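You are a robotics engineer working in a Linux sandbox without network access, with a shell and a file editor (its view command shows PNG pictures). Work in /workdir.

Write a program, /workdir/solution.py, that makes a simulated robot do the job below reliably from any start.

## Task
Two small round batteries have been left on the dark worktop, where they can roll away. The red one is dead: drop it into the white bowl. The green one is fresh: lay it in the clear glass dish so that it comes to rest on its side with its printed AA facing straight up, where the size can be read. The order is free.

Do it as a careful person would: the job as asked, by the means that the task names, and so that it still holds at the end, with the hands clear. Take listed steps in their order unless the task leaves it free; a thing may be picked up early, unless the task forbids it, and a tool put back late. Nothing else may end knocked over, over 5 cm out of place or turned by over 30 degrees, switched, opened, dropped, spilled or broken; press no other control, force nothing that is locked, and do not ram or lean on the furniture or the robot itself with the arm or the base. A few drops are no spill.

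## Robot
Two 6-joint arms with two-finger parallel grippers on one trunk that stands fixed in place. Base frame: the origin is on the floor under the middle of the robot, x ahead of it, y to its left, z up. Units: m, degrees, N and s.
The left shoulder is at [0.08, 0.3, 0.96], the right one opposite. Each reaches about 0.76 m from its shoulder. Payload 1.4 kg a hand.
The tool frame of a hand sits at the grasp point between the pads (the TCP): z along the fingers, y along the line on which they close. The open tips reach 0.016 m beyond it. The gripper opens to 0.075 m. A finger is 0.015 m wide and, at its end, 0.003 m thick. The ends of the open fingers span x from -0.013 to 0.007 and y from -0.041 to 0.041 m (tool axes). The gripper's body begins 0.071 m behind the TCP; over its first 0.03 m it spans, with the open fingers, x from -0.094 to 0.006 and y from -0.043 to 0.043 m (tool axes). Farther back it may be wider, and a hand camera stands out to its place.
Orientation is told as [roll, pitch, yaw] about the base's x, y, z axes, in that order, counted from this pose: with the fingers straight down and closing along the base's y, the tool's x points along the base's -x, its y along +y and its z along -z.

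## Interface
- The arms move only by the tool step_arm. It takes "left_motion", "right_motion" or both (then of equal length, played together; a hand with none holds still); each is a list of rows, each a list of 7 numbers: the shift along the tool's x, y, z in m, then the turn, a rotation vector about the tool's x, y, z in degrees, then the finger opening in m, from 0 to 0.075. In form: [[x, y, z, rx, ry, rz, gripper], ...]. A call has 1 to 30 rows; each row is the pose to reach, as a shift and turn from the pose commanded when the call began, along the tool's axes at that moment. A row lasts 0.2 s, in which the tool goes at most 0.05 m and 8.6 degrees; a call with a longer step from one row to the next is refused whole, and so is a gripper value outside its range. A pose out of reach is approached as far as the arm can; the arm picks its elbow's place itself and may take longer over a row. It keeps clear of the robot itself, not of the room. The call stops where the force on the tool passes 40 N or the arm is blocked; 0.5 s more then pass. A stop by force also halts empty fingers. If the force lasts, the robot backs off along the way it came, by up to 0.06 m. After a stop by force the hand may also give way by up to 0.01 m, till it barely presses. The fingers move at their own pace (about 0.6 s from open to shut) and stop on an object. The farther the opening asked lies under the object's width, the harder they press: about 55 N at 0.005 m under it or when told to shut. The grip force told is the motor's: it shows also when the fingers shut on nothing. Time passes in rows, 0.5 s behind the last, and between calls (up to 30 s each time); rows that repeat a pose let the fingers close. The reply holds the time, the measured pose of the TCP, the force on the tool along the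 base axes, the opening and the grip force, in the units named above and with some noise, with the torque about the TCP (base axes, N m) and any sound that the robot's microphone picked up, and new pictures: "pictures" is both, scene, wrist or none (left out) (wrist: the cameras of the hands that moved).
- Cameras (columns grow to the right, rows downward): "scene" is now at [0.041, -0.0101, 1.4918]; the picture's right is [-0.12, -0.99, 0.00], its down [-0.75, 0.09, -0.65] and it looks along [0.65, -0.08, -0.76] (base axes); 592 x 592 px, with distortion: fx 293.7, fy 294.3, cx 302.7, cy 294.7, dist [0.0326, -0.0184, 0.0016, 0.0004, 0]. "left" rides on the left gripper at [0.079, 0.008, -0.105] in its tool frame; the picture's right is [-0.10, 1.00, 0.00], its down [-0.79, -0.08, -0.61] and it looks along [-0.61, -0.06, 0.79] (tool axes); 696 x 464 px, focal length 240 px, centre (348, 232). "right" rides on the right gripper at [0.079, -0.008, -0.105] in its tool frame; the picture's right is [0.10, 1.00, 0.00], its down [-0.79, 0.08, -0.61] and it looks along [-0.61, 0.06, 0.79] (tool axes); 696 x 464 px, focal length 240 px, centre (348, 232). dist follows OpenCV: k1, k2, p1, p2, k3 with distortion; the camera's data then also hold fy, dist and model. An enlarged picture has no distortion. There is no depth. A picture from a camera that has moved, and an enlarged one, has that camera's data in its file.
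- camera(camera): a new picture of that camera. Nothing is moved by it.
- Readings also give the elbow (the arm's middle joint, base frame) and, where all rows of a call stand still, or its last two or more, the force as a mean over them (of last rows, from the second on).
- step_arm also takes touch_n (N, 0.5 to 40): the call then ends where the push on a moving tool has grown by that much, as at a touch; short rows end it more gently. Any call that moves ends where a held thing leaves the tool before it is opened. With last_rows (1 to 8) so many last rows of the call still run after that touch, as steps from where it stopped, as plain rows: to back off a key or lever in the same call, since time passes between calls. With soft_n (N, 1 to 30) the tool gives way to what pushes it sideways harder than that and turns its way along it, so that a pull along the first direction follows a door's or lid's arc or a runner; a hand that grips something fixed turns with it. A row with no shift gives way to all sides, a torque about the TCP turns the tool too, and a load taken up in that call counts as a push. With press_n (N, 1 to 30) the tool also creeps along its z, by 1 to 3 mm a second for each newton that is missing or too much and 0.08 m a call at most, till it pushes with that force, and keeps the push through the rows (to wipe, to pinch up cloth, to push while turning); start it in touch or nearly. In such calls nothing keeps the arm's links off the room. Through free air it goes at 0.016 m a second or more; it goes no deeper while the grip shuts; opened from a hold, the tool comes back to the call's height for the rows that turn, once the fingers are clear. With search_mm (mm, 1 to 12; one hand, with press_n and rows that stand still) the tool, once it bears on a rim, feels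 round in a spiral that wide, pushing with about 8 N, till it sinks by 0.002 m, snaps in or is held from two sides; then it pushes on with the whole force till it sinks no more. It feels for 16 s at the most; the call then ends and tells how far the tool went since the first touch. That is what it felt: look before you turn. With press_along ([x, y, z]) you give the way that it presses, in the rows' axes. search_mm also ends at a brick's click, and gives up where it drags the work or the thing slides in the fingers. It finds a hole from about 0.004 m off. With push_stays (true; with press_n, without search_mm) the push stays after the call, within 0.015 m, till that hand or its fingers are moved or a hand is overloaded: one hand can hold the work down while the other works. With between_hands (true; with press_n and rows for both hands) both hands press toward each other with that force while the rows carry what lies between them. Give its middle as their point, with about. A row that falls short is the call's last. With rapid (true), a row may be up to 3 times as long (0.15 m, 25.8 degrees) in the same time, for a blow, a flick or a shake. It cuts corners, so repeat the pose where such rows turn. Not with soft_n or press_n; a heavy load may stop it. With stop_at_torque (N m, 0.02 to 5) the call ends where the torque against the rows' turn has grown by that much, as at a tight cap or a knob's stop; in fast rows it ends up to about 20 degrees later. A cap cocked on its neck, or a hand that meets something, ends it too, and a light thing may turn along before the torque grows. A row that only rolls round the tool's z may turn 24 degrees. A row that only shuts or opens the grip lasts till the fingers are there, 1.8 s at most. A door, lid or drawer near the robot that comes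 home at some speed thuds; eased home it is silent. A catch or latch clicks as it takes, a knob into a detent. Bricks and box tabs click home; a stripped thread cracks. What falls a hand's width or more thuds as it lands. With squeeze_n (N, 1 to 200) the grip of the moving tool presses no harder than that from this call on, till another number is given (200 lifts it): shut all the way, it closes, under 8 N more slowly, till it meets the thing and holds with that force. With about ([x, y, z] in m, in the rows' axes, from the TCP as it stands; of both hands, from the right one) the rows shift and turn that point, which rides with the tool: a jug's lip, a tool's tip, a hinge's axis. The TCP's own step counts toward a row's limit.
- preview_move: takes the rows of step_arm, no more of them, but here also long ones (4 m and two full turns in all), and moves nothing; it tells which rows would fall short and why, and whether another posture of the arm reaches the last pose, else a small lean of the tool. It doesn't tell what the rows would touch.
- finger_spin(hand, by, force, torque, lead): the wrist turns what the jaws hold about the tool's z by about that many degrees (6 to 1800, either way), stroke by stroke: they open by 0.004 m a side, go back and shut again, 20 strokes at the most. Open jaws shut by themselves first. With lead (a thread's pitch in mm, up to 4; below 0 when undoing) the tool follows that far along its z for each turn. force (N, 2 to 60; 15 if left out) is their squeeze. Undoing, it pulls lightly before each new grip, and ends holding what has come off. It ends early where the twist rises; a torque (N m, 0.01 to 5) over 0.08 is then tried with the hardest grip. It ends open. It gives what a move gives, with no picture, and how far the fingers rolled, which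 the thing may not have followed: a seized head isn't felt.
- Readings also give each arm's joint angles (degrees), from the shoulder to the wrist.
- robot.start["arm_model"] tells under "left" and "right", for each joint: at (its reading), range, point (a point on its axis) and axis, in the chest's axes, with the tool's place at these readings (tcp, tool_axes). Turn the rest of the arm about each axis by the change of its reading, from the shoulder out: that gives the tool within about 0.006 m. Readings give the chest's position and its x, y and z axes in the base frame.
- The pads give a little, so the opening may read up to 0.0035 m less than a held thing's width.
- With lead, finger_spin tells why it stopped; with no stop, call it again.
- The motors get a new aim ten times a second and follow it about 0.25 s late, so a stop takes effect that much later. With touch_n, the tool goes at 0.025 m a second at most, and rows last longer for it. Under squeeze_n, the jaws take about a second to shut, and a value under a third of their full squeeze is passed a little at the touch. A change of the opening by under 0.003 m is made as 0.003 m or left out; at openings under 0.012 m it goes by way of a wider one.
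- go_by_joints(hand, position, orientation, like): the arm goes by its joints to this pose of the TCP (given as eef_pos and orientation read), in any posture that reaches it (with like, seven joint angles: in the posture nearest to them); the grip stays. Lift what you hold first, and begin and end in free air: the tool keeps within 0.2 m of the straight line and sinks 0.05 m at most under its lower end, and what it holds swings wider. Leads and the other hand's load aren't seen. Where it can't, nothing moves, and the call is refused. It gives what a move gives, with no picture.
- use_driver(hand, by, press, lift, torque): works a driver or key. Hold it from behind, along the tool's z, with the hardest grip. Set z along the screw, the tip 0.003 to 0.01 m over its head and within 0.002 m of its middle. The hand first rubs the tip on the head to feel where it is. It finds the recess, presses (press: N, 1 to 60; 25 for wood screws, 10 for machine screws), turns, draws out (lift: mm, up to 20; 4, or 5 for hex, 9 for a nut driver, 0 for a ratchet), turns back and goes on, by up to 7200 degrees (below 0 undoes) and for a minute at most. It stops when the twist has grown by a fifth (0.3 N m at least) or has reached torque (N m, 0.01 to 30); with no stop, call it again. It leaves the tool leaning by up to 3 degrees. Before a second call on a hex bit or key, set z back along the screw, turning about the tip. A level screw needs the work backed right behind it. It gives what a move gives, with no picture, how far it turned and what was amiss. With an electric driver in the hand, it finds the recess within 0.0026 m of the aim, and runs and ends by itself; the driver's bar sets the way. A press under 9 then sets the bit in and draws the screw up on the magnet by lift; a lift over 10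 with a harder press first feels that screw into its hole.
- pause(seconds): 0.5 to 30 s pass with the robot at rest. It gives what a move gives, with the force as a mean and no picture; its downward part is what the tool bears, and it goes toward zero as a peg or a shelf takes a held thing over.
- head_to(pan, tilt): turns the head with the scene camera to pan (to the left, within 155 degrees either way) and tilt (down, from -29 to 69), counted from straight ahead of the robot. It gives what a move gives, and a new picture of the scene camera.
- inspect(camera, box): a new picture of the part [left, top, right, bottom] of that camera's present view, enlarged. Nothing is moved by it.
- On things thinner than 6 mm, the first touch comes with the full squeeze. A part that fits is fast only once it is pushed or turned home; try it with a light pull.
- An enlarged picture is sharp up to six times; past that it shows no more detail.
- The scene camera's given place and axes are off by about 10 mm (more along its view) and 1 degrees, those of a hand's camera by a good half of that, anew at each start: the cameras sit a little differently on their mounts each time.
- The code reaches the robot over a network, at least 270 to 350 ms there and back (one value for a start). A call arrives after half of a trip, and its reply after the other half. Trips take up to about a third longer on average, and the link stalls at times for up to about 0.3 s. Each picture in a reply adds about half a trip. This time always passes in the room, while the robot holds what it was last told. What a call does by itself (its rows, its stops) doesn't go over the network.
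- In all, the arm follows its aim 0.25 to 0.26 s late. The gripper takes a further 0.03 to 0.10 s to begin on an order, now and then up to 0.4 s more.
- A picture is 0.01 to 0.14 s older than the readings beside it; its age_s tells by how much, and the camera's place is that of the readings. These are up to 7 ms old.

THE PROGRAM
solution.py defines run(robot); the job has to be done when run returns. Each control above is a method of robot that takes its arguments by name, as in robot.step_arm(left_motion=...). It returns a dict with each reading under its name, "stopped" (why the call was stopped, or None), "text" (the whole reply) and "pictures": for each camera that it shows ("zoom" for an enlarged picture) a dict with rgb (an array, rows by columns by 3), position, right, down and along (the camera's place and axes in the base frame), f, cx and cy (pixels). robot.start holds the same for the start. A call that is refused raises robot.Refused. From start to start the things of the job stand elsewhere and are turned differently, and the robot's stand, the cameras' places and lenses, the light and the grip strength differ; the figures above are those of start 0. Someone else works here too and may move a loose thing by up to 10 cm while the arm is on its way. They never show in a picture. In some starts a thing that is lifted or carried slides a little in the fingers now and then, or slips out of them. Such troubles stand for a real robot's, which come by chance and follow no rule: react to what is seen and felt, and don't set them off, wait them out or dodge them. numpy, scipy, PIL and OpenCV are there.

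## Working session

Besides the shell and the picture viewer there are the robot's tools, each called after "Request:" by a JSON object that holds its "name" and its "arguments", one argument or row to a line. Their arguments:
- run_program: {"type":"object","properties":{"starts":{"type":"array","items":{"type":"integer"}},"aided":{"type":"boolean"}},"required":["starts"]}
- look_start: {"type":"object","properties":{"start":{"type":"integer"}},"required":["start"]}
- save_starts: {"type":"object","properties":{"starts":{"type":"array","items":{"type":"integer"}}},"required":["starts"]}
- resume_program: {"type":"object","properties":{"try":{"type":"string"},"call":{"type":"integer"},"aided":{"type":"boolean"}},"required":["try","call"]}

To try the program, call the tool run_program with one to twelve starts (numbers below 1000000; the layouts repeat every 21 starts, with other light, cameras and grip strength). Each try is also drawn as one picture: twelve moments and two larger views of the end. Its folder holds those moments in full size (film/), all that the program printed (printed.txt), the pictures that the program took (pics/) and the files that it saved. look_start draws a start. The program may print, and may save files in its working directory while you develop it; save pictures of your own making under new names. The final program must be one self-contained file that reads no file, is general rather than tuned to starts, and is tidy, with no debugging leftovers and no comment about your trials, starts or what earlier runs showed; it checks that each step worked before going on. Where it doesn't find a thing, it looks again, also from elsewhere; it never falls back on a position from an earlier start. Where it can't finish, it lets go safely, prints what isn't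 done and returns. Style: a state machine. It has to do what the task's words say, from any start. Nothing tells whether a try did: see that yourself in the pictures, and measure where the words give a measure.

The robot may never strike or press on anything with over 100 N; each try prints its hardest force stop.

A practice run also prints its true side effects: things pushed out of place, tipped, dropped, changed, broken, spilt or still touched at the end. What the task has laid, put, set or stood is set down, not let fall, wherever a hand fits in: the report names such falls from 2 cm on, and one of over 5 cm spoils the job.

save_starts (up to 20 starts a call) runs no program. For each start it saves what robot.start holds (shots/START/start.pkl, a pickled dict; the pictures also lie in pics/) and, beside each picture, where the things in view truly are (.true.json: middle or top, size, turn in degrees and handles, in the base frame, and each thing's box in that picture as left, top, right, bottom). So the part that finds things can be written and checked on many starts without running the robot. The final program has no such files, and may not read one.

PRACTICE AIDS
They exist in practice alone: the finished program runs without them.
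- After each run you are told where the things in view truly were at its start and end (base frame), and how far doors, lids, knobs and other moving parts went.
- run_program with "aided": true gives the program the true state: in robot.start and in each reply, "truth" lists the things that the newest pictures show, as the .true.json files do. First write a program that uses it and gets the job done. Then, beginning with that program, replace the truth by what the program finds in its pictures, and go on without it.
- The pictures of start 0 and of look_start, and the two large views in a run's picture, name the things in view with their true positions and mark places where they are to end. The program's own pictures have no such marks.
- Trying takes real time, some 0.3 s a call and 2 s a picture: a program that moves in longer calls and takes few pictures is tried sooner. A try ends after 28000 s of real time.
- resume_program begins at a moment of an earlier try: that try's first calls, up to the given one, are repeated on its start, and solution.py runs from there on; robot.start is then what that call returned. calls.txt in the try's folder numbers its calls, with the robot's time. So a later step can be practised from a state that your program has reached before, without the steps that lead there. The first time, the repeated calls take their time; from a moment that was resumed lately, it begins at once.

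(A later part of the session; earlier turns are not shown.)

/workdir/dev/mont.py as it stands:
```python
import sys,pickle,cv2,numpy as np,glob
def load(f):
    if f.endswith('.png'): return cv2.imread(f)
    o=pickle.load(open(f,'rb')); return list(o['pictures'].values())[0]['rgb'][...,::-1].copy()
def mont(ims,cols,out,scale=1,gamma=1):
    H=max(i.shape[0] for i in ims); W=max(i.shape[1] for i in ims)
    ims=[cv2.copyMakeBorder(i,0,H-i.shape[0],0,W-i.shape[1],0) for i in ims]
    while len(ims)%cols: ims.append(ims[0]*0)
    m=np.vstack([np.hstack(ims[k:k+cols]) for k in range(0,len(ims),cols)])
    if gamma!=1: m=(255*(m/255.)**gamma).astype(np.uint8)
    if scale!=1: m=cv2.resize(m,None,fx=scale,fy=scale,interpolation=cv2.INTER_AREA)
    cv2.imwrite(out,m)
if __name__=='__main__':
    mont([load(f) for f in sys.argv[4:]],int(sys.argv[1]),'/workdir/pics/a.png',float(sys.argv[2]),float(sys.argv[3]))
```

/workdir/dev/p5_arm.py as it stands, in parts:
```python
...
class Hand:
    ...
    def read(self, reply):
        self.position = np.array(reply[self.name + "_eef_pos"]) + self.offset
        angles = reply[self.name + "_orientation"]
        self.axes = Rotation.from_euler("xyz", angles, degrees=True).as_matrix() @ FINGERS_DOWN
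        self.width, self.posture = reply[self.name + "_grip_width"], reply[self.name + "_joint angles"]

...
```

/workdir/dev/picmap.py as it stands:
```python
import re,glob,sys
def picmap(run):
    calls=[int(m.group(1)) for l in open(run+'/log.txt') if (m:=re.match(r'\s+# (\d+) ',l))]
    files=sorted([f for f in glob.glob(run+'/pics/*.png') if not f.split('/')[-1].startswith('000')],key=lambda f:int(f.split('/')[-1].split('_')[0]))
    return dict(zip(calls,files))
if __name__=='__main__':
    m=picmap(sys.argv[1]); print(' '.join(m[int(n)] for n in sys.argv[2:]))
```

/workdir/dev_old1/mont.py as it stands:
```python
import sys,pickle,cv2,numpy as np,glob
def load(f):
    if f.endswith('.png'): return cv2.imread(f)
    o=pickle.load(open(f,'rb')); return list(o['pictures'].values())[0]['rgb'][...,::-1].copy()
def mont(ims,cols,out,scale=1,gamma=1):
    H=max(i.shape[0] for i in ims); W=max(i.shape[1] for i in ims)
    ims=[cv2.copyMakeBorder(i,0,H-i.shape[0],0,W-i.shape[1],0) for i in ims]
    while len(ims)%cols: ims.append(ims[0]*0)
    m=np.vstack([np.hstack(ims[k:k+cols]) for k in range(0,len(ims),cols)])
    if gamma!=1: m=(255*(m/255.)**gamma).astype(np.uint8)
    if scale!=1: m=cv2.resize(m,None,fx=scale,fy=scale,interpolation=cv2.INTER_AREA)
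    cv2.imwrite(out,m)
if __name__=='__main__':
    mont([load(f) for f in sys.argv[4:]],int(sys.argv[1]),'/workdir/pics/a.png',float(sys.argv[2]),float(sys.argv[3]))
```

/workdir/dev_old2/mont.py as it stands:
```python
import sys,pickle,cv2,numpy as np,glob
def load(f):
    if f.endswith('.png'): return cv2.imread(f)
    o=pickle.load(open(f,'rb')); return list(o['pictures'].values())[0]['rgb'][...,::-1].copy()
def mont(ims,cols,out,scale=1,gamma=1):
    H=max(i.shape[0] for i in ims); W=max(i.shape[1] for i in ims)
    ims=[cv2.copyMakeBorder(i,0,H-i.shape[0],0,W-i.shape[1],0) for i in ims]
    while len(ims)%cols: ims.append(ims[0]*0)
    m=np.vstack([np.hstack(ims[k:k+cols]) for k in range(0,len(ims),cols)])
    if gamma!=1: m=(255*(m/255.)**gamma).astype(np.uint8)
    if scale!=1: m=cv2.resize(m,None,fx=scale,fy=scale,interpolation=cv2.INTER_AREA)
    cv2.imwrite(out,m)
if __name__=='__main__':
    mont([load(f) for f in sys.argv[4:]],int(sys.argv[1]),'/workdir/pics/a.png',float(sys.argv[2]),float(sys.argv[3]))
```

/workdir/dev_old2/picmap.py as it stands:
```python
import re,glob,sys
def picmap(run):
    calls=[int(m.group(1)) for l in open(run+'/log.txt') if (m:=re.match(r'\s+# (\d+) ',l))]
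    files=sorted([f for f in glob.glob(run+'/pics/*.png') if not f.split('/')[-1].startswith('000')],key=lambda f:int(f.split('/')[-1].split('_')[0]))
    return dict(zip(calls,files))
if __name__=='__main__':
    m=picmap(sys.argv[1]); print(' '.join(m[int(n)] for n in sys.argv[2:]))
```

Request:
{"name": "run_program", "arguments": {
  "starts": [105,106,107,108,109,110],
  "aided": true
}}

```text
start 105: the program ran to its end; ended at 212 s after 102 calls; force stops 0; side effects: none; picture: runs/013_start105/film.png
truly, at the start (base frame, m): aa battery middle [0.597, -0.011, 0.912], turned -85.0 degrees; glass dish top [0.539, -0.312, 0.91], turned 112.0 degrees; aa battery middle [0.443, 0.003, 0.912], turned -140.0 degrees; bowl top [0.485, 0.251, 0.912], turned -5.0 degrees; white breakfast bowl middle [0.485, 0.251, 0.936], turned -5.0 degrees; glass dish middle [0.539, -0.312, 0.928], turned 112.0 degrees; coffee tally sheet middle [0.56, -0.475, 0.905], its own corners [[0.421, -0.375, 0.905], [0.429, -0.585, 0.905], [0.699, -0.575, 0.905], [0.691, -0.365, 0.906]], 100% lying open; pen middle [0.578, -0.449, 0.909], turned -165.0 degrees; oven temperature dial middle [0.369, 0.63, 0.805], turned to -0.0 degrees (shut 0.0, open 260.0); mild coffee pod middle [0.667, -0.112, 0.922], turned 176.0 degrees; drip grid middle [0.723, -0.275, 0.925], turned -90.0 degrees; red onion middle [0.497, -0.667, 0.963], turned -50.0 degrees; cutlery drawer middle [0.618, -0.015, 0.792], slid to 0.0 (shut 0.0, open 0.44); mild coffee pod middle [0.666, -0.057, 0.922], turned 178.0 degrees; red onion middle [0.464, -0.712, 0.947], turned 155.0 degrees
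truly, at the end (base frame, m): aa battery middle [0.563, -0.299, 0.917], turned -92.0 degrees; glass dish top [0.539, -0.312, 0.91], turned 112.0 degrees; aa battery middle [0.478, 0.245, 0.919], turned -109.0 degrees; bowl top [0.485, 0.251, 0.912], turned -5.0 degrees; white breakfast bowl middle [0.485, 0.251, 0.936], turned -5.0 degrees; red onion middle [0.497, -0.667, 0.963], turned -50.0 degrees; coffee tally sheet middle [0.56, -0.475, 0.905], its own corners [[0.421, -0.375, 0.905], [0.429, -0.585, 0.905], [0.699, -0.575, 0.905], [0.691, -0.365, 0.906]], 100% lying open; glass dish middle [0.539, -0.312, 0.928], turned 112.0 degrees; red onion middle [0.464, -0.712, 0.947], turned 155.0 degrees; pen middle [0.578, -0.449, 0.909], turned -165.0 degrees; oven temperature dial middle [0.369, 0.63, 0.805], turned to -0.0 degrees (shut 0.0, open 260.0); red onion middle [0.463, -0.759, 0.986], turned -152.0 degrees; yellow onion middle [0.564, -0.669, 0.946], turned -81.0 degrees; red onion middle [0.525, -0.708, 0.938], turned -7.0 degrees; red onion middle [0.526, -0.744, 0.985], turned 141.0 degrees; yellow onion middle [0.442, -0.79, 0.939], turned -176.0 degrees
truly, parts that move: oven temperature dial turns from 0 (shut) to 260 (open) degrees: -0 at the start, -0 to -0 on the way, -0 at the end; cutlery drawer slides from 0 (shut) to 440 (open) mm: 0 at the start, 0 to 0 on the way, 0 at the end; pod chamber lid turns from 0 (shut) to 85 (open) degrees: -0 at the start, -0 to -0 on the way, -0 at the end; small cup key slides from 0 (shut) to 3 (open) mm: -0 at the start, -0 to -0 on the way, -0 at the end; large cup key slides from 0 (shut) to 3 (open) mm: -0 at the start, -0 to -0 on the way, -0 at the end
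calls 102 plans 4 done True True roll 3.5 ['flip']

start 106: the program ran to its end; ended at 295 s after 128 calls; force stops 0; side effects: none; picture: runs/013_start106/film.png
truly, at the start (base frame, m): aa battery middle [0.506, -0.115, 0.912], turned -100.0 degrees; glass dish top [0.487, -0.312, 0.91], turned -150.0 degrees; aa battery middle [0.572, -0.066, 0.912], turned 132.0 degrees; bowl top [0.446, 0.198, 0.912], turned 147.0 degrees; glass dish middle [0.487, -0.312, 0.928], turned -150.0 degrees; oven temperature dial middle [0.369, 0.53, 0.805], turned to -0.0 degrees (shut 0.0, open 260.0); white breakfast bowl middle [0.446, 0.198, 0.936], turned 147.0 degrees; pen middle [0.578, -0.549, 0.909], turned -165.0 degrees; mild coffee pod middle [0.667, -0.212, 0.922], turned 176.0 degrees; cutlery drawer middle [0.618, -0.115, 0.792], slid to 0.0 (shut 0.0, open 0.44); coffee tally sheet middle [0.56, -0.575, 0.905], its own corners [[0.421, -0.475, 0.905], [0.429, -0.685, 0.905], [0.699, -0.675, 0.905], [0.691, -0.465, 0.906]], 100% lying open; mild coffee pod middle [0.666, -0.157, 0.922], turned 178.0 degrees; drip grid middle [0.723, -0.375, 0.925], turned -90.0 degrees; long coffee pod middle [0.724, -0.212, 0.922], turned 178.0 degrees; long coffee pod middle [0.725, -0.158, 0.922], turned -177.0 degrees
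truly, at the end (base frame, m): aa battery middle [0.488, -0.319, 0.917], turned -93.0 degrees; glass dish top [0.487, -0.312, 0.91], turned -150.0 degrees; aa battery middle [0.45, 0.202, 0.919], turned -98.0 degrees; bowl top [0.446, 0.202, 0.912], turned 140.0 degrees; glass dish middle [0.487, -0.312, 0.928], turned -150.0 degrees; oven temperature dial middle [0.369, 0.53, 0.805], turned to -0.0 degrees (shut 0.0, open 260.0); white breakfast bowl middle [0.446, 0.202, 0.936], turned 140.0 degrees; coffee tally sheet middle [0.56, -0.575, 0.905], its own corners [[0.421, -0.475, 0.905], [0.429, -0.685, 0.905], [0.699, -0.675, 0.905], [0.691, -0.465, 0.906]], 100% lying open; pen middle [0.578, -0.549, 0.909], turned -165.0 degrees; red onion middle [0.497, -0.767, 0.963], turned -50.0 degrees; red onion middle [0.464, -0.812, 0.947], turned 155.0 degrees; yellow onion middle [0.564, -0.769, 0.946], turned -81.0 degrees; red onion middle [0.525, -0.808, 0.938], turned -7.0 degrees
truly, parts that move: oven temperature dial turns from 0 (shut) to 260 (open) degrees: -0 at the start, -0 to -0 on the way, -0 at the end; cutlery drawer slides from 0 (shut) to 440 (open) mm: 0 at the start, 0 to 0 on the way, 0 at the end; pod chamber lid turns from 0 (shut) to 85 (open) degrees: -0 at the start, -0 to -0 on the way, -0 at the end
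calls 128 plans 5 done True True roll 3.5 ['FAIL red grasp 1030', 'FAIL red grasp 1017']

start 107: the program ran to its end; ended at 258 s after 126 calls; force stops 0; side effects: none; picture: runs/013_start107/film.png
truly, at the start (base frame, m): aa battery middle [0.412, 0.035, 0.912], turned -164.0 degrees; glass dish top [0.479, -0.196, 0.91], turned 81.0 degrees; aa battery middle [0.469, 0.132, 0.912], turned 50.0 degrees; bowl top [0.629, 0.217, 0.912], turned -96.0 degrees; glass dish middle [0.479, -0.196, 0.928], turned 81.0 degrees; coffee tally sheet middle [0.56, -0.425, 0.905], its own corners [[0.421, -0.325, 0.905], [0.429, -0.535, 0.905], [0.699, -0.525, 0.905], [0.691, -0.315, 0.906]], 100% lying open; pen middle [0.578, -0.399, 0.909], turned -165.0 degrees; white breakfast bowl middle [0.629, 0.217, 0.936], turned -96.0 degrees; red onion middle [0.497, -0.617, 0.963], turned -50.0 degrees; oven temperature dial middle [0.369, 0.68, 0.805], turned to -0.0 degrees (shut 0.0, open 260.0); yellow onion middle [0.564, -0.619, 0.946], turned -81.0 degrees; cutlery drawer middle [0.618, 0.035, 0.792], slid to 0.0 (shut 0.0, open 0.44); red onion middle [0.525, -0.658, 0.938], turned -7.0 degrees; drip grid middle [0.723, -0.225, 0.925], turned -90.0 degrees; mild coffee pod middle [0.667, -0.062, 0.922], turned 176.0 degrees; snack bar middle [0.445, -0.62, 0.629], turned -88.0 degrees
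truly, at the end (base frame, m): aa battery middle [0.479, -0.179, 0.917], turned -162.0 degrees; glass dish top [0.479, -0.196, 0.91], turned 81.0 degrees; aa battery middle [0.631, 0.218, 0.919], turned 91.0 degrees; bowl top [0.629, 0.217, 0.912], turned -96.0 degrees; red onion middle [0.497, -0.617, 0.963], turned -50.0 degrees; red onion middle [0.464, -0.662, 0.947], turned 155.0 degrees; red onion middle [0.463, -0.709, 0.986], turned -152.0 degrees; coffee tally sheet middle [0.56, -0.425, 0.905], its own corners [[0.421, -0.325, 0.905], [0.429, -0.535, 0.905], [0.699, -0.525, 0.905], [0.691, -0.315, 0.906]], 100% lying open; red onion middle [0.525, -0.658, 0.938], turned -7.0 degrees; red onion middle [0.526, -0.694, 0.985], turned 141.0 degrees; yellow onion middle [0.442, -0.74, 0.939], turned -176.0 degrees; yellow onion middle [0.564, -0.619, 0.946], turned -81.0 degrees; pen middle [0.578, -0.399, 0.909], turned -165.0 degrees; red onion middle [0.498, -0.709, 0.937], turned -118.0 degrees; glass dish middle [0.479, -0.196, 0.928], turned 81.0 degrees; red onion middle [0.413, -0.789, 0.947], turned -106.0 degrees
truly, parts that move: oven temperature dial turns from 0 (shut) to 260 (open) degrees: -0 at the start, -0 to -0 on the way, -0 at the end; cutlery drawer slides from 0 (shut) to 440 (open) mm: 0 at the start, 0 to 0 on the way, 0 at the end; pod chamber lid turns from 0 (shut) to 85 (open) degrees: -0 at the start, -0 to -0 on the way, -0 at the end; large cup key slides from 0 (shut) to 3 (open) mm: -0 at the start, -0 to -0 on the way, -0 at the end; small cup key slides from 0 (shut) to 3 (open) mm: -0 at the start, -0 to -0 on the way, -0 at the end; pan drawer slides from 0 (shut) to 440 (open) mm: 0 at the start, 0 to 0 on the way, 0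 at the end
calls 126 plans 4 done True True roll 3.4 ['STOP stopped in row 2 (left hand): the held thing left the tool; the commanded pose is now the measured one []', 'LOST in release', 'flip', 'flip', 'flip']

start 108: the program ran to its end; ended at 322 s after 160 calls; force stops 0; side effects: none; picture: runs/013_start108/film.png
truly, at the start (base frame, m): aa battery middle [0.439, 0.058, 0.912], turned 58.0 degrees; glass dish top [0.486, -0.189, 0.91], turned 147.0 degrees; aa battery middle [0.603, 0.15, 0.912], turned -36.0 degrees; bowl top [0.516, 0.284, 0.912], turned 140.0 degrees; glass dish middle [0.486, -0.189, 0.928], turned 147.0 degrees; white breakfast bowl middle [0.516, 0.284, 0.936], turned 140.0 degrees; coffee tally sheet middle [0.56, -0.425, 0.905], its own corners [[0.421, -0.325, 0.905], [0.429, -0.535, 0.905], [0.699, -0.525, 0.905], [0.691, -0.315, 0.906]], 100% lying open; pen middle [0.578, -0.399, 0.909], turned -165.0 degrees; red onion middle [0.497, -0.617, 0.963], turned -50.0 degrees; oven temperature dial middle [0.369, 0.68, 0.805], turned to -0.0 degrees (shut 0.0, open 260.0); yellow onion middle [0.564, -0.619, 0.946], turned -81.0 degrees; cutlery drawer middle [0.618, 0.035, 0.792], slid to 0.0 (shut 0.0, open 0.44); red onion middle [0.525, -0.658, 0.938], turned -7.0 degrees; drip grid middle [0.723, -0.225, 0.925], turned -90.0 degrees; mild coffee pod middle [0.667, -0.062, 0.922], turned 176.0 degrees; snack bar middle [0.445, -0.62, 0.629], turned -88.0 degrees
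truly, at the end (base frame, m): aa battery middle [0.483, -0.188, 0.917], turned -75.0 degrees; glass dish top [0.486, -0.189, 0.91], turned 147.0 degrees; aa battery middle [0.52, 0.283, 0.919], turned 1.0 degrees; bowl top [0.516, 0.284, 0.912], turned 141.0 degrees; red onion middle [0.497, -0.617, 0.963], turned -50.0 degrees; red onion middle [0.464, -0.662, 0.947], turned 155.0 degrees; white breakfast bowl middle [0.516, 0.284, 0.936], turned 141.0 degrees; red onion middle [0.463, -0.709, 0.986], turned -152.0 degrees; coffee tally sheet middle [0.56, -0.425, 0.905], its own corners [[0.421, -0.325, 0.905], [0.429, -0.535, 0.905], [0.699, -0.525, 0.905], [0.691, -0.315, 0.906]], 100% lying open; red onion middle [0.525, -0.658, 0.938], turned -7.0 degrees; red onion middle [0.526, -0.694, 0.985], turned 141.0 degrees; yellow onion middle [0.442, -0.74, 0.939], turned -176.0 degrees; yellow onion middle [0.564, -0.619, 0.946], turned -81.0 degrees; pen middle [0.578, -0.399, 0.909], turned -165.0 degrees; red onion middle [0.498, -0.709, 0.937], turned -118.0 degrees; red onion middle [0.413, -0.789, 0.947], turned -106.0 degrees
truly, parts that move: oven temperature dial turns from 0 (shut) to 260 (open) degrees: -0 at the start, -0 to -0 on the way, -0 at the end; cutlery drawer slides from 0 (shut) to 440 (open) mm: 0 at the start, 0 to 0 on the way, 0 at the end; pod chamber lid turns from 0 (shut) to 85 (open) degrees: -0 at the start, -0 to -0 on the way, -0 at the end; large cup key slides from 0 (shut) to 3 (open) mm: -0 at the start, -0 to -0 on the way, -0 at the end
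calls 160 plans 5 done True True roll 2.3 ['flip']

start 109: the program ran to its end; ended at 600 s after 304 calls; force stops 0; side effects: none; picture: runs/013_start109/film.png
truly, at the start (base frame, m): aa battery middle [0.506, -0.014, 0.912], turned -177.0 degrees; glass dish top [0.434, -0.17, 0.91], turned -90.0 degrees; aa battery middle [0.449, 0.086, 0.912], turned -165.0 degrees; bowl top [0.598, 0.124, 0.912], turned -84.0 degrees; glass dish middle [0.434, -0.17, 0.928], turned -90.0 degrees; coffee tally sheet middle [0.56, -0.475, 0.905], its own corners [[0.421, -0.375, 0.905], [0.429, -0.585, 0.905], [0.699, -0.575, 0.905], [0.691, -0.365, 0.906]], 100% lying open; pen middle [0.578, -0.449, 0.909], turned -165.0 degrees; white breakfast bowl middle [0.598, 0.124, 0.936], turned -84.0 degrees; oven temperature dial middle [0.369, 0.63, 0.805], turned to -0.0 degrees (shut 0.0, open 260.0); red onion middle [0.497, -0.667, 0.963], turned -50.0 degrees; yellow onion middle [0.564, -0.669, 0.946], turned -81.0 degrees; snack bar middle [0.445, -0.67, 0.629], turned -88.0 degrees; snack bar middle [0.445, -0.669, 0.609], turned -90.0 degrees; snack bar middle [0.487, -0.671, 0.629], turned -92.0 degrees; drip grid middle [0.723, -0.275, 0.925], turned -90.0 degrees; snack bar middle [0.446, -0.67, 0.589], turned -91.0 degrees
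truly, at the end (base frame, m): aa battery middle [0.436, -0.162, 0.917], turned -88.0 degrees; glass dish top [0.434, -0.17, 0.91], turned -90.0 degrees; aa battery middle [0.591, 0.124, 0.919], turned 75.0 degrees; bowl top [0.598, 0.124, 0.912], turned -84.0 degrees; red onion middle [0.497, -0.667, 0.963], turned -50.0 degrees; coffee tally sheet middle [0.56, -0.475, 0.905], its own corners [[0.421, -0.375, 0.905], [0.429, -0.585, 0.905], [0.699, -0.575, 0.905], [0.691, -0.365, 0.906]], 100% lying open; oven temperature dial middle [0.369, 0.63, 0.805], turned to -0.0 degrees (shut 0.0, open 260.0); pen middle [0.578, -0.449, 0.909], turned -165.0 degrees; glass dish middle [0.434, -0.17, 0.928], turned -90.0 degrees; red onion middle [0.464, -0.712, 0.947], turned 155.0 degrees; yellow onion middle [0.564, -0.669, 0.946], turned -81.0 degrees; red onion middle [0.525, -0.708, 0.938], turned -7.0 degrees; red onion middle [0.526, -0.744, 0.985], turned 141.0 degrees; yellow onion middle [0.442, -0.79, 0.939], turned -176.0 degrees; red onion middle [0.498, -0.759, 0.937], turned -118.0 degrees; red onion middle [0.59, -0.739, 0.986], turned -103.0 degrees
truly, parts that move: oven temperature dial turns from 0 (shut) to 260 (open) degrees: -0 at the start, -0 to -0 on the way, -0 at the end; pod chamber lid turns from 0 (shut) to 85 (open) degrees: -0 at the start, -0 to -0 on the way, -0 at the end; small cup key slides from 0 (shut) to 3 (open) mm: -0 at the start, -0 to -0 on the way, -0 at the end; large cup key slides from 0 (shut) to 3 (open) mm: -0 at the start, -0 to -0 on the way, -0 at the end; cutlery drawer slides from 0 (shut) to 440 (open) mm: 0 at the start, 0 to 0 on the way, 0 at the end; pan drawer slides from 0 (shut) to 440 (open) mm: 0 at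 the start, 0 to 0 on the way, 0 at the end
calls 304 plans 9 done True True roll 1.9 ['FAIL red grasp 1030', 'STOP stopped in row 4 (left hand): the held thing left the tool; the commanded pose is now the measured one []', 'LOST in carry', 'flip', 'flip', 'flip', 'flip', 'flip', 'flip', 'flip', 'flip', 'flip', 'flip', 'flip']

start 110: the program ran to its end; ended at 660 s after 326 calls; force stops 0; side effects: none; picture: runs/013_start110/film.png
truly, at the start (base frame, m): aa battery middle [0.52, 0.069, 0.912], turned 97.0 degrees; glass dish top [0.391, -0.175, 0.91], turned 136.0 degrees; aa battery middle [0.427, 0.06, 0.912], turned -165.0 degrees; bowl top [0.357, 0.184, 0.912], turned -3.0 degrees; white breakfast bowl middle [0.357, 0.184, 0.936], turned -3.0 degrees; red onion middle [0.447, -0.617, 0.963], turned -50.0 degrees; red onion middle [0.414, -0.662, 0.947], turned 155.0 degrees; red onion middle [0.413, -0.709, 0.986], turned -152.0 degrees; coffee tally sheet middle [0.51, -0.425, 0.905], its own corners [[0.371, -0.325, 0.905], [0.379, -0.535, 0.905], [0.649, -0.525, 0.905], [0.641, -0.315, 0.906]], 100% lying open; red onion middle [0.475, -0.658, 0.938], turned -7.0 degrees; yellow onion middle [0.392, -0.74, 0.939], turned -176.0 degrees; yellow onion middle [0.514, -0.619, 0.946], turned -81.0 degrees; pen middle [0.528, -0.399, 0.909], turned -165.0 degrees; red onion middle [0.476, -0.694, 0.985], turned 141.0 degrees; red onion middle [0.448, -0.709, 0.937], turned -118.0 degrees; glass dish middle [0.391, -0.175, 0.928], turned 136.0 degrees
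truly, at the end (base frame, m): aa battery middle [0.371, -0.175, 0.917], turned -84.0 degrees; glass dish top [0.391, -0.179, 0.91], turned 137.0 degrees; aa battery middle [0.352, 0.183, 0.919], turned -103.0 degrees; bowl top [0.357, 0.184, 0.912], turned -3.0 degrees; red onion middle [0.447, -0.617, 0.963], turned -50.0 degrees; coffee tally sheet middle [0.51, -0.425, 0.905], its own corners [[0.371, -0.325, 0.905], [0.379, -0.535, 0.905], [0.649, -0.525, 0.905], [0.641, -0.315, 0.906]], 100% lying open; red onion middle [0.414, -0.662, 0.947], turned 155.0 degrees; pen middle [0.528, -0.399, 0.909], turned -165.0 degrees; red onion middle [0.413, -0.709, 0.986], turned -152.0 degrees; glass dish middle [0.391, -0.179, 0.928], turned 137.0 degrees; yellow onion middle [0.514, -0.619, 0.946], turned -81.0 degrees; red onion middle [0.475, -0.658, 0.938], turned -7.0 degrees; red onion middle [0.476, -0.694, 0.985], turned 141.0 degrees; oven temperature dial middle [0.319, 0.68, 0.805], turned to -0.0 degrees (shut 0.0, open 260.0); yellow onion middle [0.392, -0.74, 0.939], turned -176.0 degrees; white breakfast bowl middle [0.357, 0.184, 0.936], turned -3.0 degrees
truly, parts that move: pod chamber lid turns from 0 (shut) to 85 (open) degrees: -0 at the start, -0 to -0 on the way, -0 at the end; oven temperature dial turns from 0 (shut) to 260 (open) degrees: -0 at the start, -0 to -0 on the way, -0 at the end; large cup key slides from 0 (shut) to 3 (open) mm: -0 at the start, -0 to -0 on the way, -0 at the end; small cup key slides from 0 (shut) to 3 (open) mm: -0 at the start, -0 to -0 on the way, -0 at the end; cutlery drawer slides from 0 (shut) to 440 (open) mm: 0 at the start, 0 to 0 on the way, 0 at the end
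calls 326 plans 13 done True True roll 0.4 ['flip', 'FAIL green grasp 1020']
```

```bash
cd /workdir; cat > dev/story.py <<'E'
import sys,re
for run in sys.argv[1:]:
    L=open(run+'/log.txt').read().splitlines(); out=[]; last=None
    for i,l in enumerate(L):
        s=l.strip()
        if s.startswith('== '):
            st=s.split()[1]
            if st in('SURVEY',):
                tr=[re.sub(r'truth |\] -?[\d.]+ tilt|\[[\d., ]+\]$',lambda m:{'t':'',']':'] t','[':''}[m.group(0)[0]],x.strip()) for x in L[i+1:i+5] if x.strip().startswith('truth')]
                out.append(f'\n  L{i+1} SURVEY '+' '.join(tr))
            elif st not in('WITHDRAW','PLAN','PREPARE'): out.append(st[:3].lower())
        elif s.startswith('grasp '): out.append(re.sub(r"np.float64\((-?\d+)\.\d*\)",r'\1',s[6:]).replace("'",''))
        elif s.startswith('NOTE') and 'flip' not in s: out.append(f'<L{i+1} {s[5:50]}>')
        elif s.startswith('touched'): out.append(s.replace('touched at','td'))
        elif s.startswith('SOUND'): out.append(s[:80])
    print(run,' '.join(out))
E
python3 dev/story.py runs/013_start1*
```

```text
runs/013_start105 
  L16 SURVEY [0.597, -0.011, 0.912] t 0  [0.443, 0.003, 0.912] t 0  (left, 90, 15, 0.068) 0.45 28 app 
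  L57 SURVEY [0.597, -0.011, 0.912] t 0  [0.443, 0.003, 0.912] t 0  (left, 90, 15, 0.068) 0.45 26 app gra car rel 
  L176 SURVEY [0.597, -0.011, 0.912] t 0  [0.478, 0.245, 0.919] t 57  (right, 90, 38, 0.068) 4.57 29 app gra car rel td 4.1 2 
  L312 SURVEY [0.563, -0.299, 0.917] t 39  [0.478, 0.245, 0.919] t 57  fin
runs/013_start106 
  L16 SURVEY [0.506, -0.115, 0.912] t 0  [0.572, -0.066, 0.912] t 0  (left, 180, 43, 0.036) 0.69 24 app gra <L77 FAIL red grasp 1030> 
  L85 SURVEY [0.506, -0.115, 0.912] t 0  [0.587, 0.018, 0.912] t 130  (left, 90, 38, 0.068) 0.55 24 app gra <L134 FAIL red grasp 1017> 
  L142 SURVEY [0.506, -0.115, 0.912] t 0  [0.587, 0.018, 0.912] t 130  (left, 90, 41, 0.068) 2.01 23 app gra car rel 
  L247 SURVEY [0.506, -0.115, 0.912] t 0  [0.45, 0.202, 0.919] t 116  (right, 90, 43, 0.068) 0.51 37 app gra car rel td 2.8 2 
  L384 SURVEY [0.488, -0.319, 0.917] t 39  [0.45, 0.202, 0.919] t 116  fin
runs/013_start107 
  L16 SURVEY [0.412, 0.035, 0.912] t 0  [0.469, 0.132, 0.912] t 0  (left, -90, 15, 0.068) 0.55 25 app gra car rel 
  L108 SURVEY [0.412, 0.035, 0.912] t 0  [0.631, 0.218, 0.919] t 21  (left, 90, 25, 0.068) 1.42 31 app gra car rel <L200 STOP stopped in row 2 (left hand): the held t> td 9.4 5 <L210 LOST in release> 
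  L219 SURVEY [0.459, 0.086, 0.912] t 13  [0.631, 0.218, 0.919] t 21  (right, 90, 43, 0.068) 1.33 31 app gra car rel td -0.9 2 
  L371 SURVEY [0.479, -0.179, 0.917] t 39  [0.631, 0.218, 0.919] t 21  fin
runs/013_start108 
  L16 SURVEY [0.439, 0.058, 0.912] t 0  [0.603, 0.15, 0.912] t 0  (left, 0, 30, 0.036) 1.59 24 app 
  L52 SURVEY [0.439, 0.058, 0.912] t 0  [0.603, 0.15, 0.912] t 0  (left, 0, 30, 0.036) 3.17 22 app gra car rel 
  L157 SURVEY [0.439, 0.058, 0.912] t 0  [0.52, 0.283, 0.919] t 11  (left, -90, 10, 0.068) 1.45 27 app gra car rel td 3.9 2 
  L308 SURVEY [0.468, 0.068, 0.912] t 13  [0.52, 0.283, 0.919] t 11  (right, 90, 38, 0.068) 0.31 27 app gra car rel td -0.9 2 
  L463 SURVEY [0.483, -0.188, 0.917] t 39  [0.52, 0.283, 0.919] t 11  fin
runs/013_start109 
  L16 SURVEY [0.506, -0.014, 0.912] t 0  [0.449, 0.086, 0.912] t 0  (left, 180, 15, 0.036) 0.49 21 app gra <L77 FAIL red grasp 1030> 
  L85 SURVEY [0.506, -0.014, 0.912] t 0  [0.468, 0.182, 0.912] t 20  (left, -90, 18, 0.068) 0.44 21 app gra car <L143 STOP stopped in row 4 (left hand): the held t> <L144 LOST in carry> 
  L153 SURVEY [0.506, -0.014, 0.912] t 0  [0.466, 0.183, 0.912] t 13  (left, -90, 18, 0.068) 0.44 21 app gra car rel 
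  L264 SURVEY [0.506, -0.014, 0.912] t 0  [0.591, 0.124, 0.919] t 28  (right, -90, 28, 0.068) 2.61 29 app 
  L302 SURVEY [0.506, -0.014, 0.912] t 0  [0.591, 0.124, 0.919] t 28  (right, -90, 33, 0.068) 3.07 29 app gra car rel td 2.8 2 
  L459 SURVEY [0.446, -0.157, 0.917] t 38  [0.591, 0.124, 0.919] t 28  (right, -90, 18, 0.068) 5.19 29 app gra car rel td 4.7 2 
  L610 SURVEY [0.478, 0.006, 0.912] t 13  [0.591, 0.124, 0.919] t 28  (left, 90, 36, 0.068) 1.8 29 app gra car rel td 8.2 5 
  L775 SURVEY [0.463, 0.04, 0.912] t 14  [0.591, 0.124, 0.919] t 28  (right, 90, 36, 0.068) 0.2 29 app gra car rel td -3.5 2 
  L916 SURVEY [0.436, -0.162, 0.917] t 39  [0.591, 0.124, 0.919] t 28  fin
runs/013_start110 
  L16 SURVEY [0.52, 0.069, 0.912] t 0  [0.427, 0.06, 0.912] t 0  (right, 180, 12, 0.036) 0.42 31 app 
  L57 SURVEY [0.52, 0.069, 0.912] t 0  [0.427, 0.06, 0.912] t 0  (left, 90, 15, 0.068) 0.43 32 app 
  L99 SURVEY [0.52, 0.069, 0.912] t 0  [0.427, 0.06, 0.912] t 0  (left, 90, 15, 0.068) 0.44 32 app gra car rel 
  L219 SURVEY [0.52, 0.069, 0.912] t 0  [0.352, 0.183, 0.919] t 19  (left, -90, 18, 0.068) 1.55 42 app gra <L269 FAIL green grasp 1020> 
  L277 SURVEY [0.465, 0.11, 0.912] t 91  [0.352, 0.183, 0.919] t 19  (right, 90, 43, 0.068) 6.01 42 app (left, 0, 12, 0.036) 2.37 42 app gra car rel td -2.6 2 
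  L417 SURVEY [0.48, 0.323, 0.912] t 90  [0.352, 0.183, 0.919] t 19  (left, 90, -12, 0.068) 5.62 42 app (left, 90, -15, 0.068) 1.15 42 app gra car rel td 4.2 2 
  L611 SURVEY [0.386, -0.192, 0.917] t 23  [0.352, 0.183, 0.919] t 19  (right, 90, 28, 0.068) 0.84 42 app 
  L650 SURVEY [0.386, -0.192, 0.917] t 23  [0.352, 0.183, 0.919] t 19  (right, 90, 30, 0.068) 0.81 42 app gra car rel td 0.7 2 
  L781 SURVEY [0.394, -0.177, 0.917] t 27  [0.352, 0.183, 0.919] t 19  (right, 90, 23, 0.068) 0.46 43 app gra car rel td 0.9 2 
  L903 SURVEY [0.388, -0.17, 0.917] t 21  [0.352, 0.183, 0.919] t 19  (right, 90, 28, 0.068) 0.53 42 app gra car rel td 4.3 2 
  L1031 SURVEY [0.371, -0.175, 0.917] t 39  [0.352, 0.183, 0.919] t 19  fin
```

```bash
cd /workdir; sed -n '655,790p' runs/013_start110/log.txt | grep -v "tv \|0.352, 0.183\|^label\|vessel" | sed -E 's/ lag \[.*\] play \[[^]]*\]//' | cut -c1-165
```

```text
     # 200 inspect scene
     # 201 inspect scene
     fit green [ 361.5 -223.6  915.8] 29.5 -0.007 0.71 False caps 16 73
     fit green [ 358.1 -224.1  917.1] -149.9 -0.0 0.38 True caps 20 31
     roll 23.8 True
  offset right [-0.021 -0.02   0.006]
== PLAN green
      truth [0.386, -0.192, 0.917] -149.0 tilt 23 [0.908, 0.927]
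  grasp ('right', 90, np.float64(30.85714285714286), 0.068) 0.81 42
== APPROACH green
      truth [0.386, -0.192, 0.917] -149.0 tilt 23 [0.908, 0.927]
    r 442.3 17 [ 369.7 -219.4  990.3] q [ 25.41  13.83  85.63  78.08 120.41  84.98] [-0.7, -1.7, -0.6] 0.0679
     # 203 camera scene
     # 204 inspect right
     fit green [ 361.  -221.5  917.1] 27.2 -0.001 0.98 False caps 44 88
     roll 19.7 True
  offset right [-0.021 -0.02   0.006]
== GRASP green
      truth [0.386, -0.192, 0.917] -149.0 tilt 23 [0.908, 0.927]
    r 446.8 6 [ 372.3 -217.7  952.8] q [ 25.96  14.63  93.24  70.47 120.87  88.61] [0.2, -0.3, 1.0] 0.0679
     # 206 inspect right
     fit green [ 361.6 -223.1  918.2] 26.9 -0.004 0.96 False caps 43 83
     roll 19.5 True
  in tool [17.8 -3.6 29.4] True
    r 450.7 4 [ 369.1 -218.8  929.8] q [ 26.09  16.47  96.15  68.   121.01  89.55] [0.0, -1.1, 0.9] 0.0679
     # 208 inspect right
     fit green [ 361.5 -223.4  918.9] 27.7 0.007 0.95 False caps 48 59
     roll 19.1 True
  in tool [5.4 0.4 9.2] True
    r 453.6 2 [ 369.6 -218.9  921.4] q [ 25.92  15.12  99.8   63.5  120.77  87.93] [3.9, 2.3, 1.1] 0.0679
    r 454.9 2 [ 369.9 -219.1  920.2] q [ 25.92  15.21  99.98  63.23 120.87  87.92] [0.3, 0.5, 2.9] 0.0679
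     # 211 inspect right
     fit green [ 375.8 -242.3  910.8] 25.3 -0.008 0.46 False caps 28 70
     fit green [ 370.4 -219.1  919.1] -153.0 -0.002 0.57 True caps 57 47
  in tool [0.6 0.1 0.6] False
  offset right [-0.02  -0.022  0.004]
    r 457.1 2 [ 369.5 -218.7  918.5] q [ 25.96  15.26  99.85  63.45 120.77  88.04] [-2.7, -1.9, -0.1] 0.0679
    r 459.9 4 [ 369.3 -218.6  918.4] q [ 25.99  15.39  99.7   63.66 120.78  88.08] [-1.3, -1.4, 0.4] 0.0495
    r 461.5 4 [ 369.3 -218.6  918.4] q [ 25.99  15.39  99.7   63.66 120.78  88.08] [-1.9, -1.2, -0.1] 0.0495
== CARRY green
      truth [0.385, -0.191, 0.917] -149.0 tilt 16 [0.908, 0.926]
    r 463.1 4 [ 366.6 -220.2  941.3] q [ 25.97  14.8   95.18  69.61 120.8   87.88] [3.5, 2.0, -0.3] 0.0495
     # 216 inspect right
     fit green [ 358.  -224.   940.3] 27.2 -0.021 0.96 False caps 33 66
     roll 26.2 True
  held [ 0.9 -0.1  0.7] [ 0.006 -1.    -0.013] -4.6
  place [ 0.374 -0.2    0.917] [ 0.  10.3] 0.14 roll 5.7
    r 467.9 9 [ 368.  -209.6  932.1] q [ 21.06  11.37 100.41  55.82 105.04  48.03] [-5.7, -1.8, -2.8] 0.0495
     # 218 camera scene
     # 219 inspect right
     fit green [ 363.2 -218.7  931.3] 60.9 -0.017 0.96 False caps 45 62
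     roll 14.9 True
  held [ 0.7 -0.   1.1] [ 0.006 -1.    -0.011] -4.6
  place [ 0.374 -0.2    0.917] [ 0.  10.3] 0.13 roll 5.7
    r 473.5 8 [ 372.8 -200.4  934.1] q [19.47 18.43 90.77 61.09 93.75 19.28] [-4.4, -0.1, -1.4] 0.0495
     # 221 camera scene
     # 222 inspect right
     fit green [ 371.4 -210.5  933.6] 89.6 -0.01 0.96 False caps 44 95
     roll 4.8 True
  held [ 1.1 -0.1  0.5] [ 0.005 -1.    -0.006] -5.6
  place [ 0.374 -0.2    0.917] [ 0.  10.3] 0.04 roll 4.7
== RELEASE green
      truth [0.392, -0.177, 0.933] -86.0 tilt 35 [0.923, 0.944]
   hand check [ 0.374 -0.2  ]
     # 223 camera right
    r 479.4 2 [ 374.1 -199.1  941.3] q [19.18 18.58 88.94 62.69 92.91 19.2 ] [-3.5, -0.7, -2.2] 0.0495
    r 480.8 3 [ 377.  -200.   929.3] q [18.81 18.77 91.44 59.37 92.58 18.5 ] [0.7, 0.4, 1.6] 0.0495
    r 482.1 2 [ 376.3 -200.2  926.6] q [18.8  18.79 92.03 58.85 92.54 18.49] [-0.6, 1.6, 1.0] 0.0495
    r 483.3 2 [ 376.4 -200.2  924.3] q [18.81 18.76 92.59 58.22 92.58 18.5 ] [0.6, 0.7, 1.4] 0.0495
    r 484.5 2 [ 375.3 -200.6  921.3] q [18.79 18.71 93.35 57.61 92.54 18.48] [0.3, 0.9, 1.3] 0.0495
    r 485.7 2 [ 376.1 -200.2  919.8] q [18.78 18.81 93.56 57.17 92.48 18.47] [0.7, 0.7, 1.4] 0.0495
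    r 486.9 2 [ 376.7 -200.4  918.2] q [18.74 18.89 93.82 56.73 92.5  18.42] [1.2, 0.5, 2.9] 0.0495
    r 488.2 2 [ 376.8 -200.1  917.9] q [18.74 18.91 93.86 56.64 92.4  18.42] [2.4, 1.5, 4.3] 0.0495
    r 489.4 2 [ 376.8 -200.1  917.8] q [18.74 18.91 93.88 56.61 92.39 18.32] [2.1, 2.0, 6.3] 0.0495
  touched at 0.7 2
    r 492.1 4 [ 376.7 -199.   917.5] q [18.95 18.5  94.51 55.89 92.45 18.3 ] [-3.9, -0.9, 3.9] 0.0499
    r 494.1 2 [ 376.9 -199.5  917.4] q [18.86 18.51 94.53 55.87 92.45 18.31] [-2.9, -0.9, 4.5] 0.0499
    r 496.2 3 [ 376.6 -199.   918. ] q [18.91 18.34 94.62 55.82 92.38 18.25] [2.2, 1.1, 1.9] 0.0499
    r 498.6 4 [ 376.7 -199.8  918.1] q [18.78 18.29 94.65 55.83 92.39 18.32] [2.3, 1.0, 1.1] 0.0499
     # 237 inspect right
     fit green [ 376.  -210.1  917.1] 90.1 0.018 0.96 False caps 40 76
     roll 4.9 True
      truth [0.395, -0.177, 0.917] -86.0 tilt 35 [0.907, 0.927]
    r 502.7 4 [ 376.8 -199.1  917.9] q [18.81 18.23 94.79 55.59 92.22 18.25] [1.4, 0.7, 0.7] 0.064
     # 239 inspect right
     fit green [ 374.7 -209.9  917.3] 90.4 0.017 0.96 False caps 33 84
     roll 13.7 True
      truth [0.394, -0.177, 0.917] -86.0 tilt 27 [0.908, 0.927]
== WITHDRAW green
      truth [0.394, -0.177, 0.917] -86.0 tilt 27 [0.908, 0.927]
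    r 506.9 12 [ 375.4 -199.9 1026.5] q [18.79 19.51 68.15 81.08 92.26 18.14] [-3.4, -1.9, -3.2] 0.064
    r 511.3 18 [ 269.9 -459.5 1097.3] q [-29.35  -7.72  82.97  80.59  94.8    9.71] [0.1, 1.1, -2.3] 0.0679
== SURVEY green
      truth [0.394, -0.177, 0.917] -86.0 tilt 27 [0.908, 0.927]
     # 242 head_to None
     # 243 inspect scene
     # 244 inspect scene
```

```bash
cd /workdir; cat > dev/rel.py <<'E'
import sys,re
import numpy as np
for run in sys.argv[1:]:
    L=open(run+'/log.txt').read().splitlines()
    for i,l in enumerate(L):
        if l.startswith('== RELEASE green'):
            j=i+1
            while not L[j].startswith('== '): j+=1
            seg=L[i:j]; k=[n for n,x in enumerate(seg) if 'touched' in x]
            if not k: continue
            pl=[x for x in L[max(0,i-12):i] if x.strip().startswith('place')]
            tr=[re.match(r'\s+truth \[(.*?)\] (\S+) tilt (\d+)',x) for x in seg[k[0]:]]; tr=[(np.array(eval(m.group(1))),int(m.group(3))) for m in tr if m]
            first=[re.match(r'\s+truth \[(.*?)\] (\S+) tilt (\d+)',x) for x in seg[:4]]; first=[(np.array(eval(m.group(1))),int(m.group(3))) for m in first if m]
            if first:
                g=max(first,key=lambda t:t[0][2]); tr=[t for t in tr if np.linalg.norm(t[0]-g[0])<0.07]
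            rolls=[x.split()[1] for x in seg[k[0]:] if x.strip().startswith('roll')]
            print(run[-8:],i+1,re.sub(r'\s+',' ',pl[-1])[6:] if pl else '',seg[k[0]].strip(),'| read',rolls,'| true',g[1] if first else '',[t[1] for t in tr],[t[0][2] for t in tr], np.round((tr[-1][0]-tr[0][0])*1000) if tr else '')
E
python3 dev/rel.py runs/013_start1*; sed -n '160,212p' runs/013_start107/log.txt | grep -v "tv \|0.631, 0.218\|^label\|vessel" | sed -E 's/ lag \[.*\] play \[[^]]*\]//' | cut -c1-165
```

```text
start105 270  [ 0.55 -0.306 0.917] [ 0. 36.] 0.24 roll 3.4 touched at 4.1 2 | read ['5.3', '4.2'] | true 42 [37, 39] [np.float64(0.918), np.float64(0.917)] [ 0.  0. -1.]
start106 342  [ 0.488 -0.308 0.917] [ 0. 12.9] 0.03 roll 4.4 touched at 2.8 2 | read ['4.9', '0.7'] | true 37 [35, 39] [np.float64(0.918), np.float64(0.917)] [ 0.  1. -1.]
start107 195  [0.46 0.08 0.912] [ 0. 10.3] 1.37 roll 30.1 touched at 9.4 5 | read [] | true 22 [] [] 
start107 328  [ 0.48 -0.185 0.917] [-75. -7.7] 1.05 roll 6.9 touched at -0.9 2 | read ['5.3', '5.3'] | true 36 [38, 39] [np.float64(0.917), np.float64(0.917)] [ 1. -1.  0.]
start108 268  [0.46 0.08 0.912] [-90. 25.7] 1.45 roll 29.8 touched at 3.9 2 | read ['30.9', '35.4'] | true 17 [17, 13] [np.float64(0.914), np.float64(0.912)] [ 0. -1. -2.]
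start108 420  [ 0.484 -0.182 0.917] [15. 12.9] 0.04 roll 4.6 touched at -0.9 2 | read ['4.7', '4.6'] | true 39 [38, 39] [np.float64(0.917), np.float64(0.917)] [0. 0. 0.]
start109 415  [ 0.426 -0.174 0.917] [ 0. 43.7] 2.39 roll 34.0 touched at 2.8 2 | read [] | true 21 [24, 37] [np.float64(0.917), np.float64(0.917)] [7. 0. 0.]
start109 568  [0.46 0. 0.912] [90. 30.9] 4.48 roll 107.8 touched at 4.7 2 | read ['107.0', '107.0'] | true 22 [21, 13] [np.float64(0.913), np.float64(0.912)] [ 0. -1. -1.]
start109 732  [0.46 0.04 0.912] [15. 10.3] 1.71 roll 33.6 touched at 8.2 5 | read ['37.1', '27.4'] | true 8 [5, 14] [np.float64(0.913), np.float64(0.912)] [ 1.  1. -1.]
start109 867  [ 0.426 -0.174 0.917] [ 0. 10.3] 0.03 roll 4.7 touched at -3.5 2 | read ['6.6', '4.5'] | true 38 [37, 39] [np.float64(0.918), np.float64(0.917)] [ 1. -1. -1.]
start110 369  [0.46 0.28 0.912] [ 0. 15.4] 1.97 roll -46.4 touched at -2.6 2 | read ['-45.5', '-46.6'] | true 90 [89, 90] [np.float64(0.912), np.float64(0.912)] [0. 0. 0.]
start110 572  [ 0.384 -0.217 0.917] [-60. 36.] 0.25 roll 3.4 touched at 4.2 2 | read [] | true 35 [33, 23] [np.float64(0.919), np.float64(0.917)] [-1.  1. -2.]
start110 739  [ 0.374 -0.2 0.917] [ 0. 10.3] 0.04 roll 4.7 touched at 0.7 2 | read ['4.9', '13.7'] | true 35 [35, 27] [np.float64(0.917), np.float64(0.917)] [-1.  0.  0.]
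start110 860  [ 0.374 -0.2 0.917] [ 0. 25.7] 0.04 roll 5.3 touched at 0.9 2 | read [] | true 38 [34, 21] [np.float64(0.917), np.float64(0.917)] [-2.  0.  0.]
start110 986  [ 0.354 -0.202 0.917] [0. 2.6] 0.27 roll 1.8 touched at 4.3 2 | read ['3.6', '1.4'] | true 38 [37, 39] [np.float64(0.918), np.float64(0.917)] [ 1. -3. -1.]
     roll 45.6 True
  in tool [ 0.1 -1.   1.4] True
  offset left [ 0.002  0.011 -0.004]
    l 113.1 2 [412.7  35.9 912.5] q [ 36.01  25.37  86.05  46.23  76.19 -36.71] [1.6, 0.0, 0.3] 0.0675
    l 115.9 4 [412.5  36.8 912.5] q [ 35.95  25.4   85.95  46.51  76.24 -36.74] [-2.0, 1.1, -0.9] 0.0495
    l 117.5 4 [412.5  36.8 912.6] q [ 35.95  25.4   85.93  46.54  76.24 -36.74] [-1.9, 1.6, -0.9] 0.0495
== CARRY green
      truth [0.412, 0.035, 0.912] -164.0 tilt 0 [0.905, 0.92]
    l 119.2 4 [412.4  36.7 938.4] q [ 36.    25.27  80.16  52.77  76.32 -36.7 ] [-0.7, 0.1, -2.2] 0.0493
     # 53 inspect left
     fit green [402.   32.1 925.4] 14.8 0.058 0.96 False caps 45 88
     roll 38.8 True
  place [0.46  0.08  0.912] [ 0.  10.3] 1.39 roll 30.1
    l 123.0 9 [432.6  56.1 937.3] q [34.27 32.1  69.13 60.07 88.03 -5.8 ] [-4.6, 2.3, -1.9] 0.0491
     # 55 camera scene
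     # 56 inspect left
     fit green [425.7  47.2 924.6] 49.2 0.015 0.98 False caps 38 92
     roll 31.2 True
  place [0.46  0.08  0.912] [ 0.  10.3] 1.38 roll 30.1
    l 129.2 11 [459.6  77.8 937.1] q [29.4  47.16 43.31 80.07 94.61 28.47] [-6.9, 3.1, -3.8] 0.0491
     # 58 camera scene
     # 59 inspect left
     fit green [457.4  67.3 924.2] 89.2 0.009 0.98 False caps 42 107
     roll 21.9 True
  place [0.46  0.08  0.912] [ 0.  10.3] 1.37 roll 30.1
== RELEASE green
      truth [0.456, 0.073, 0.929] -90.0 tilt 22 [0.919, 0.939]
NOTE STOP stopped in row 2 (left hand): the held thing left the tool; the commanded pose is now the measured one []
    l 136.3 2 [459.   80.4 925.1] q [30.47 49.01 42.76 80.82 98.24 29.56] [-10.5, 7.2, -4.0] 0.0
    l 137.6 2 [460.1  79.5 925.3] q [30.49 48.99 42.74 80.51 98.23 29.64] [4.1, -2.3, 2.0] 0.0
    l 138.8 2 [459.8  79.6 922.4] q [30.49 48.99 43.41 80.05 98.2  29.57] [3.8, -1.9, 2.7] 0.0
    l 140.0 2 [460.5  79.2 922.1] q [30.49 48.92 43.61 79.72 98.23 29.65] [6.6, -4.2, 4.2] 0.0
    l 141.2 2 [460.5  79.4 922. ] q [30.49 48.43 44.51 79.08 98.24 29.62] [4.7, -4.0, 3.4] 0.0
    l 142.4 2 [460.7  79.9 921.8] q [30.4  47.73 45.79 78.13 98.22 29.6 ] [5.1, -3.5, 4.1] 0.0
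    l 143.7 2 [460.5  79.8 921.7] q [30.42 47.04 47.05 77.21 98.19 29.59] [5.1, -3.3, 5.4] 0.0
    l 144.9 2 [460.4  79.7 921.5] q [30.43 46.79 47.54 76.83 98.16 29.57] [3.1, -1.5, 5.0] 0.0
  touched at 9.4 5
NOTE LOST in release
== WITHDRAW green
      truth [0.459, 0.086, 0.912] -89.0 tilt 14 [0.903, 0.921]
```

```bash
cd /workdir; sed -n '128,160p' runs/013_start107/log.txt | grep -v "tv \|0.631, 0.218\|^label\|vessel" | sed -E 's/ lag \[.*\] play \[[^]]*\]//' | cut -c1-165;  python3 dev/mont.py 2 0.8 0.8 $(python3 dev/picmap.py runs/013_start107 48 53 56 59)
```

```text
    l 93.7 28 [414.6  35.  992.4] q [ 34.88  28.14  64.22  66.06  74.75 -34.85] [-4.8, 3.8, -2.1] 0.0675
     # 41 camera scene
     # 42 inspect left
     fit green [400.4  29.5 912.3] 14.1 0.044 0.75 False caps 31 86
     fit green [410.3  31.8 912.6] -166.1 -0.038 0.75 True caps 86 30
     roll 48.4 True
  offset left [-0.002  0.01  -0.002]
== GRASP green
      truth [0.412, 0.035, 0.912] -164.0 tilt 0 [0.905, 0.919]
    l 101.0 5 [416.8  31.5 946.1] q [ 36.14  26.97  76.33  55.12  75.96 -37.61] [5.6, -2.5, 1.1] 0.0675
     # 44 inspect left
     fit green [401.9  30.4 912.4] 14.1 0.038 0.93 False caps 42 87
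     roll 46.7 True
  in tool [16.9 -4.5 29. ] True
    l 105.8 4 [413.4  33.5 925.5] q [ 35.84  26.23  82.14  50.12  75.03 -37.97] [4.1, -3.3, 1.7] 0.0675
     # 46 inspect left
     fit green [402.   32.9 913.1] 15.0 0.051 0.91 False caps 48 88
     roll 45.5 True
  in tool [ 7.3  0.1 10.1] True
    l 109.3 3 [412.6  35.2 914.6] q [ 36.15  25.46  85.87  46.34  76.34 -36.69] [2.4, -1.7, 0.8] 0.0675
     # 48 inspect left
     fit green [400.6  31.7 913.5] 14.7 0.047 0.96 False caps 43 83
     roll 45.6 True
```

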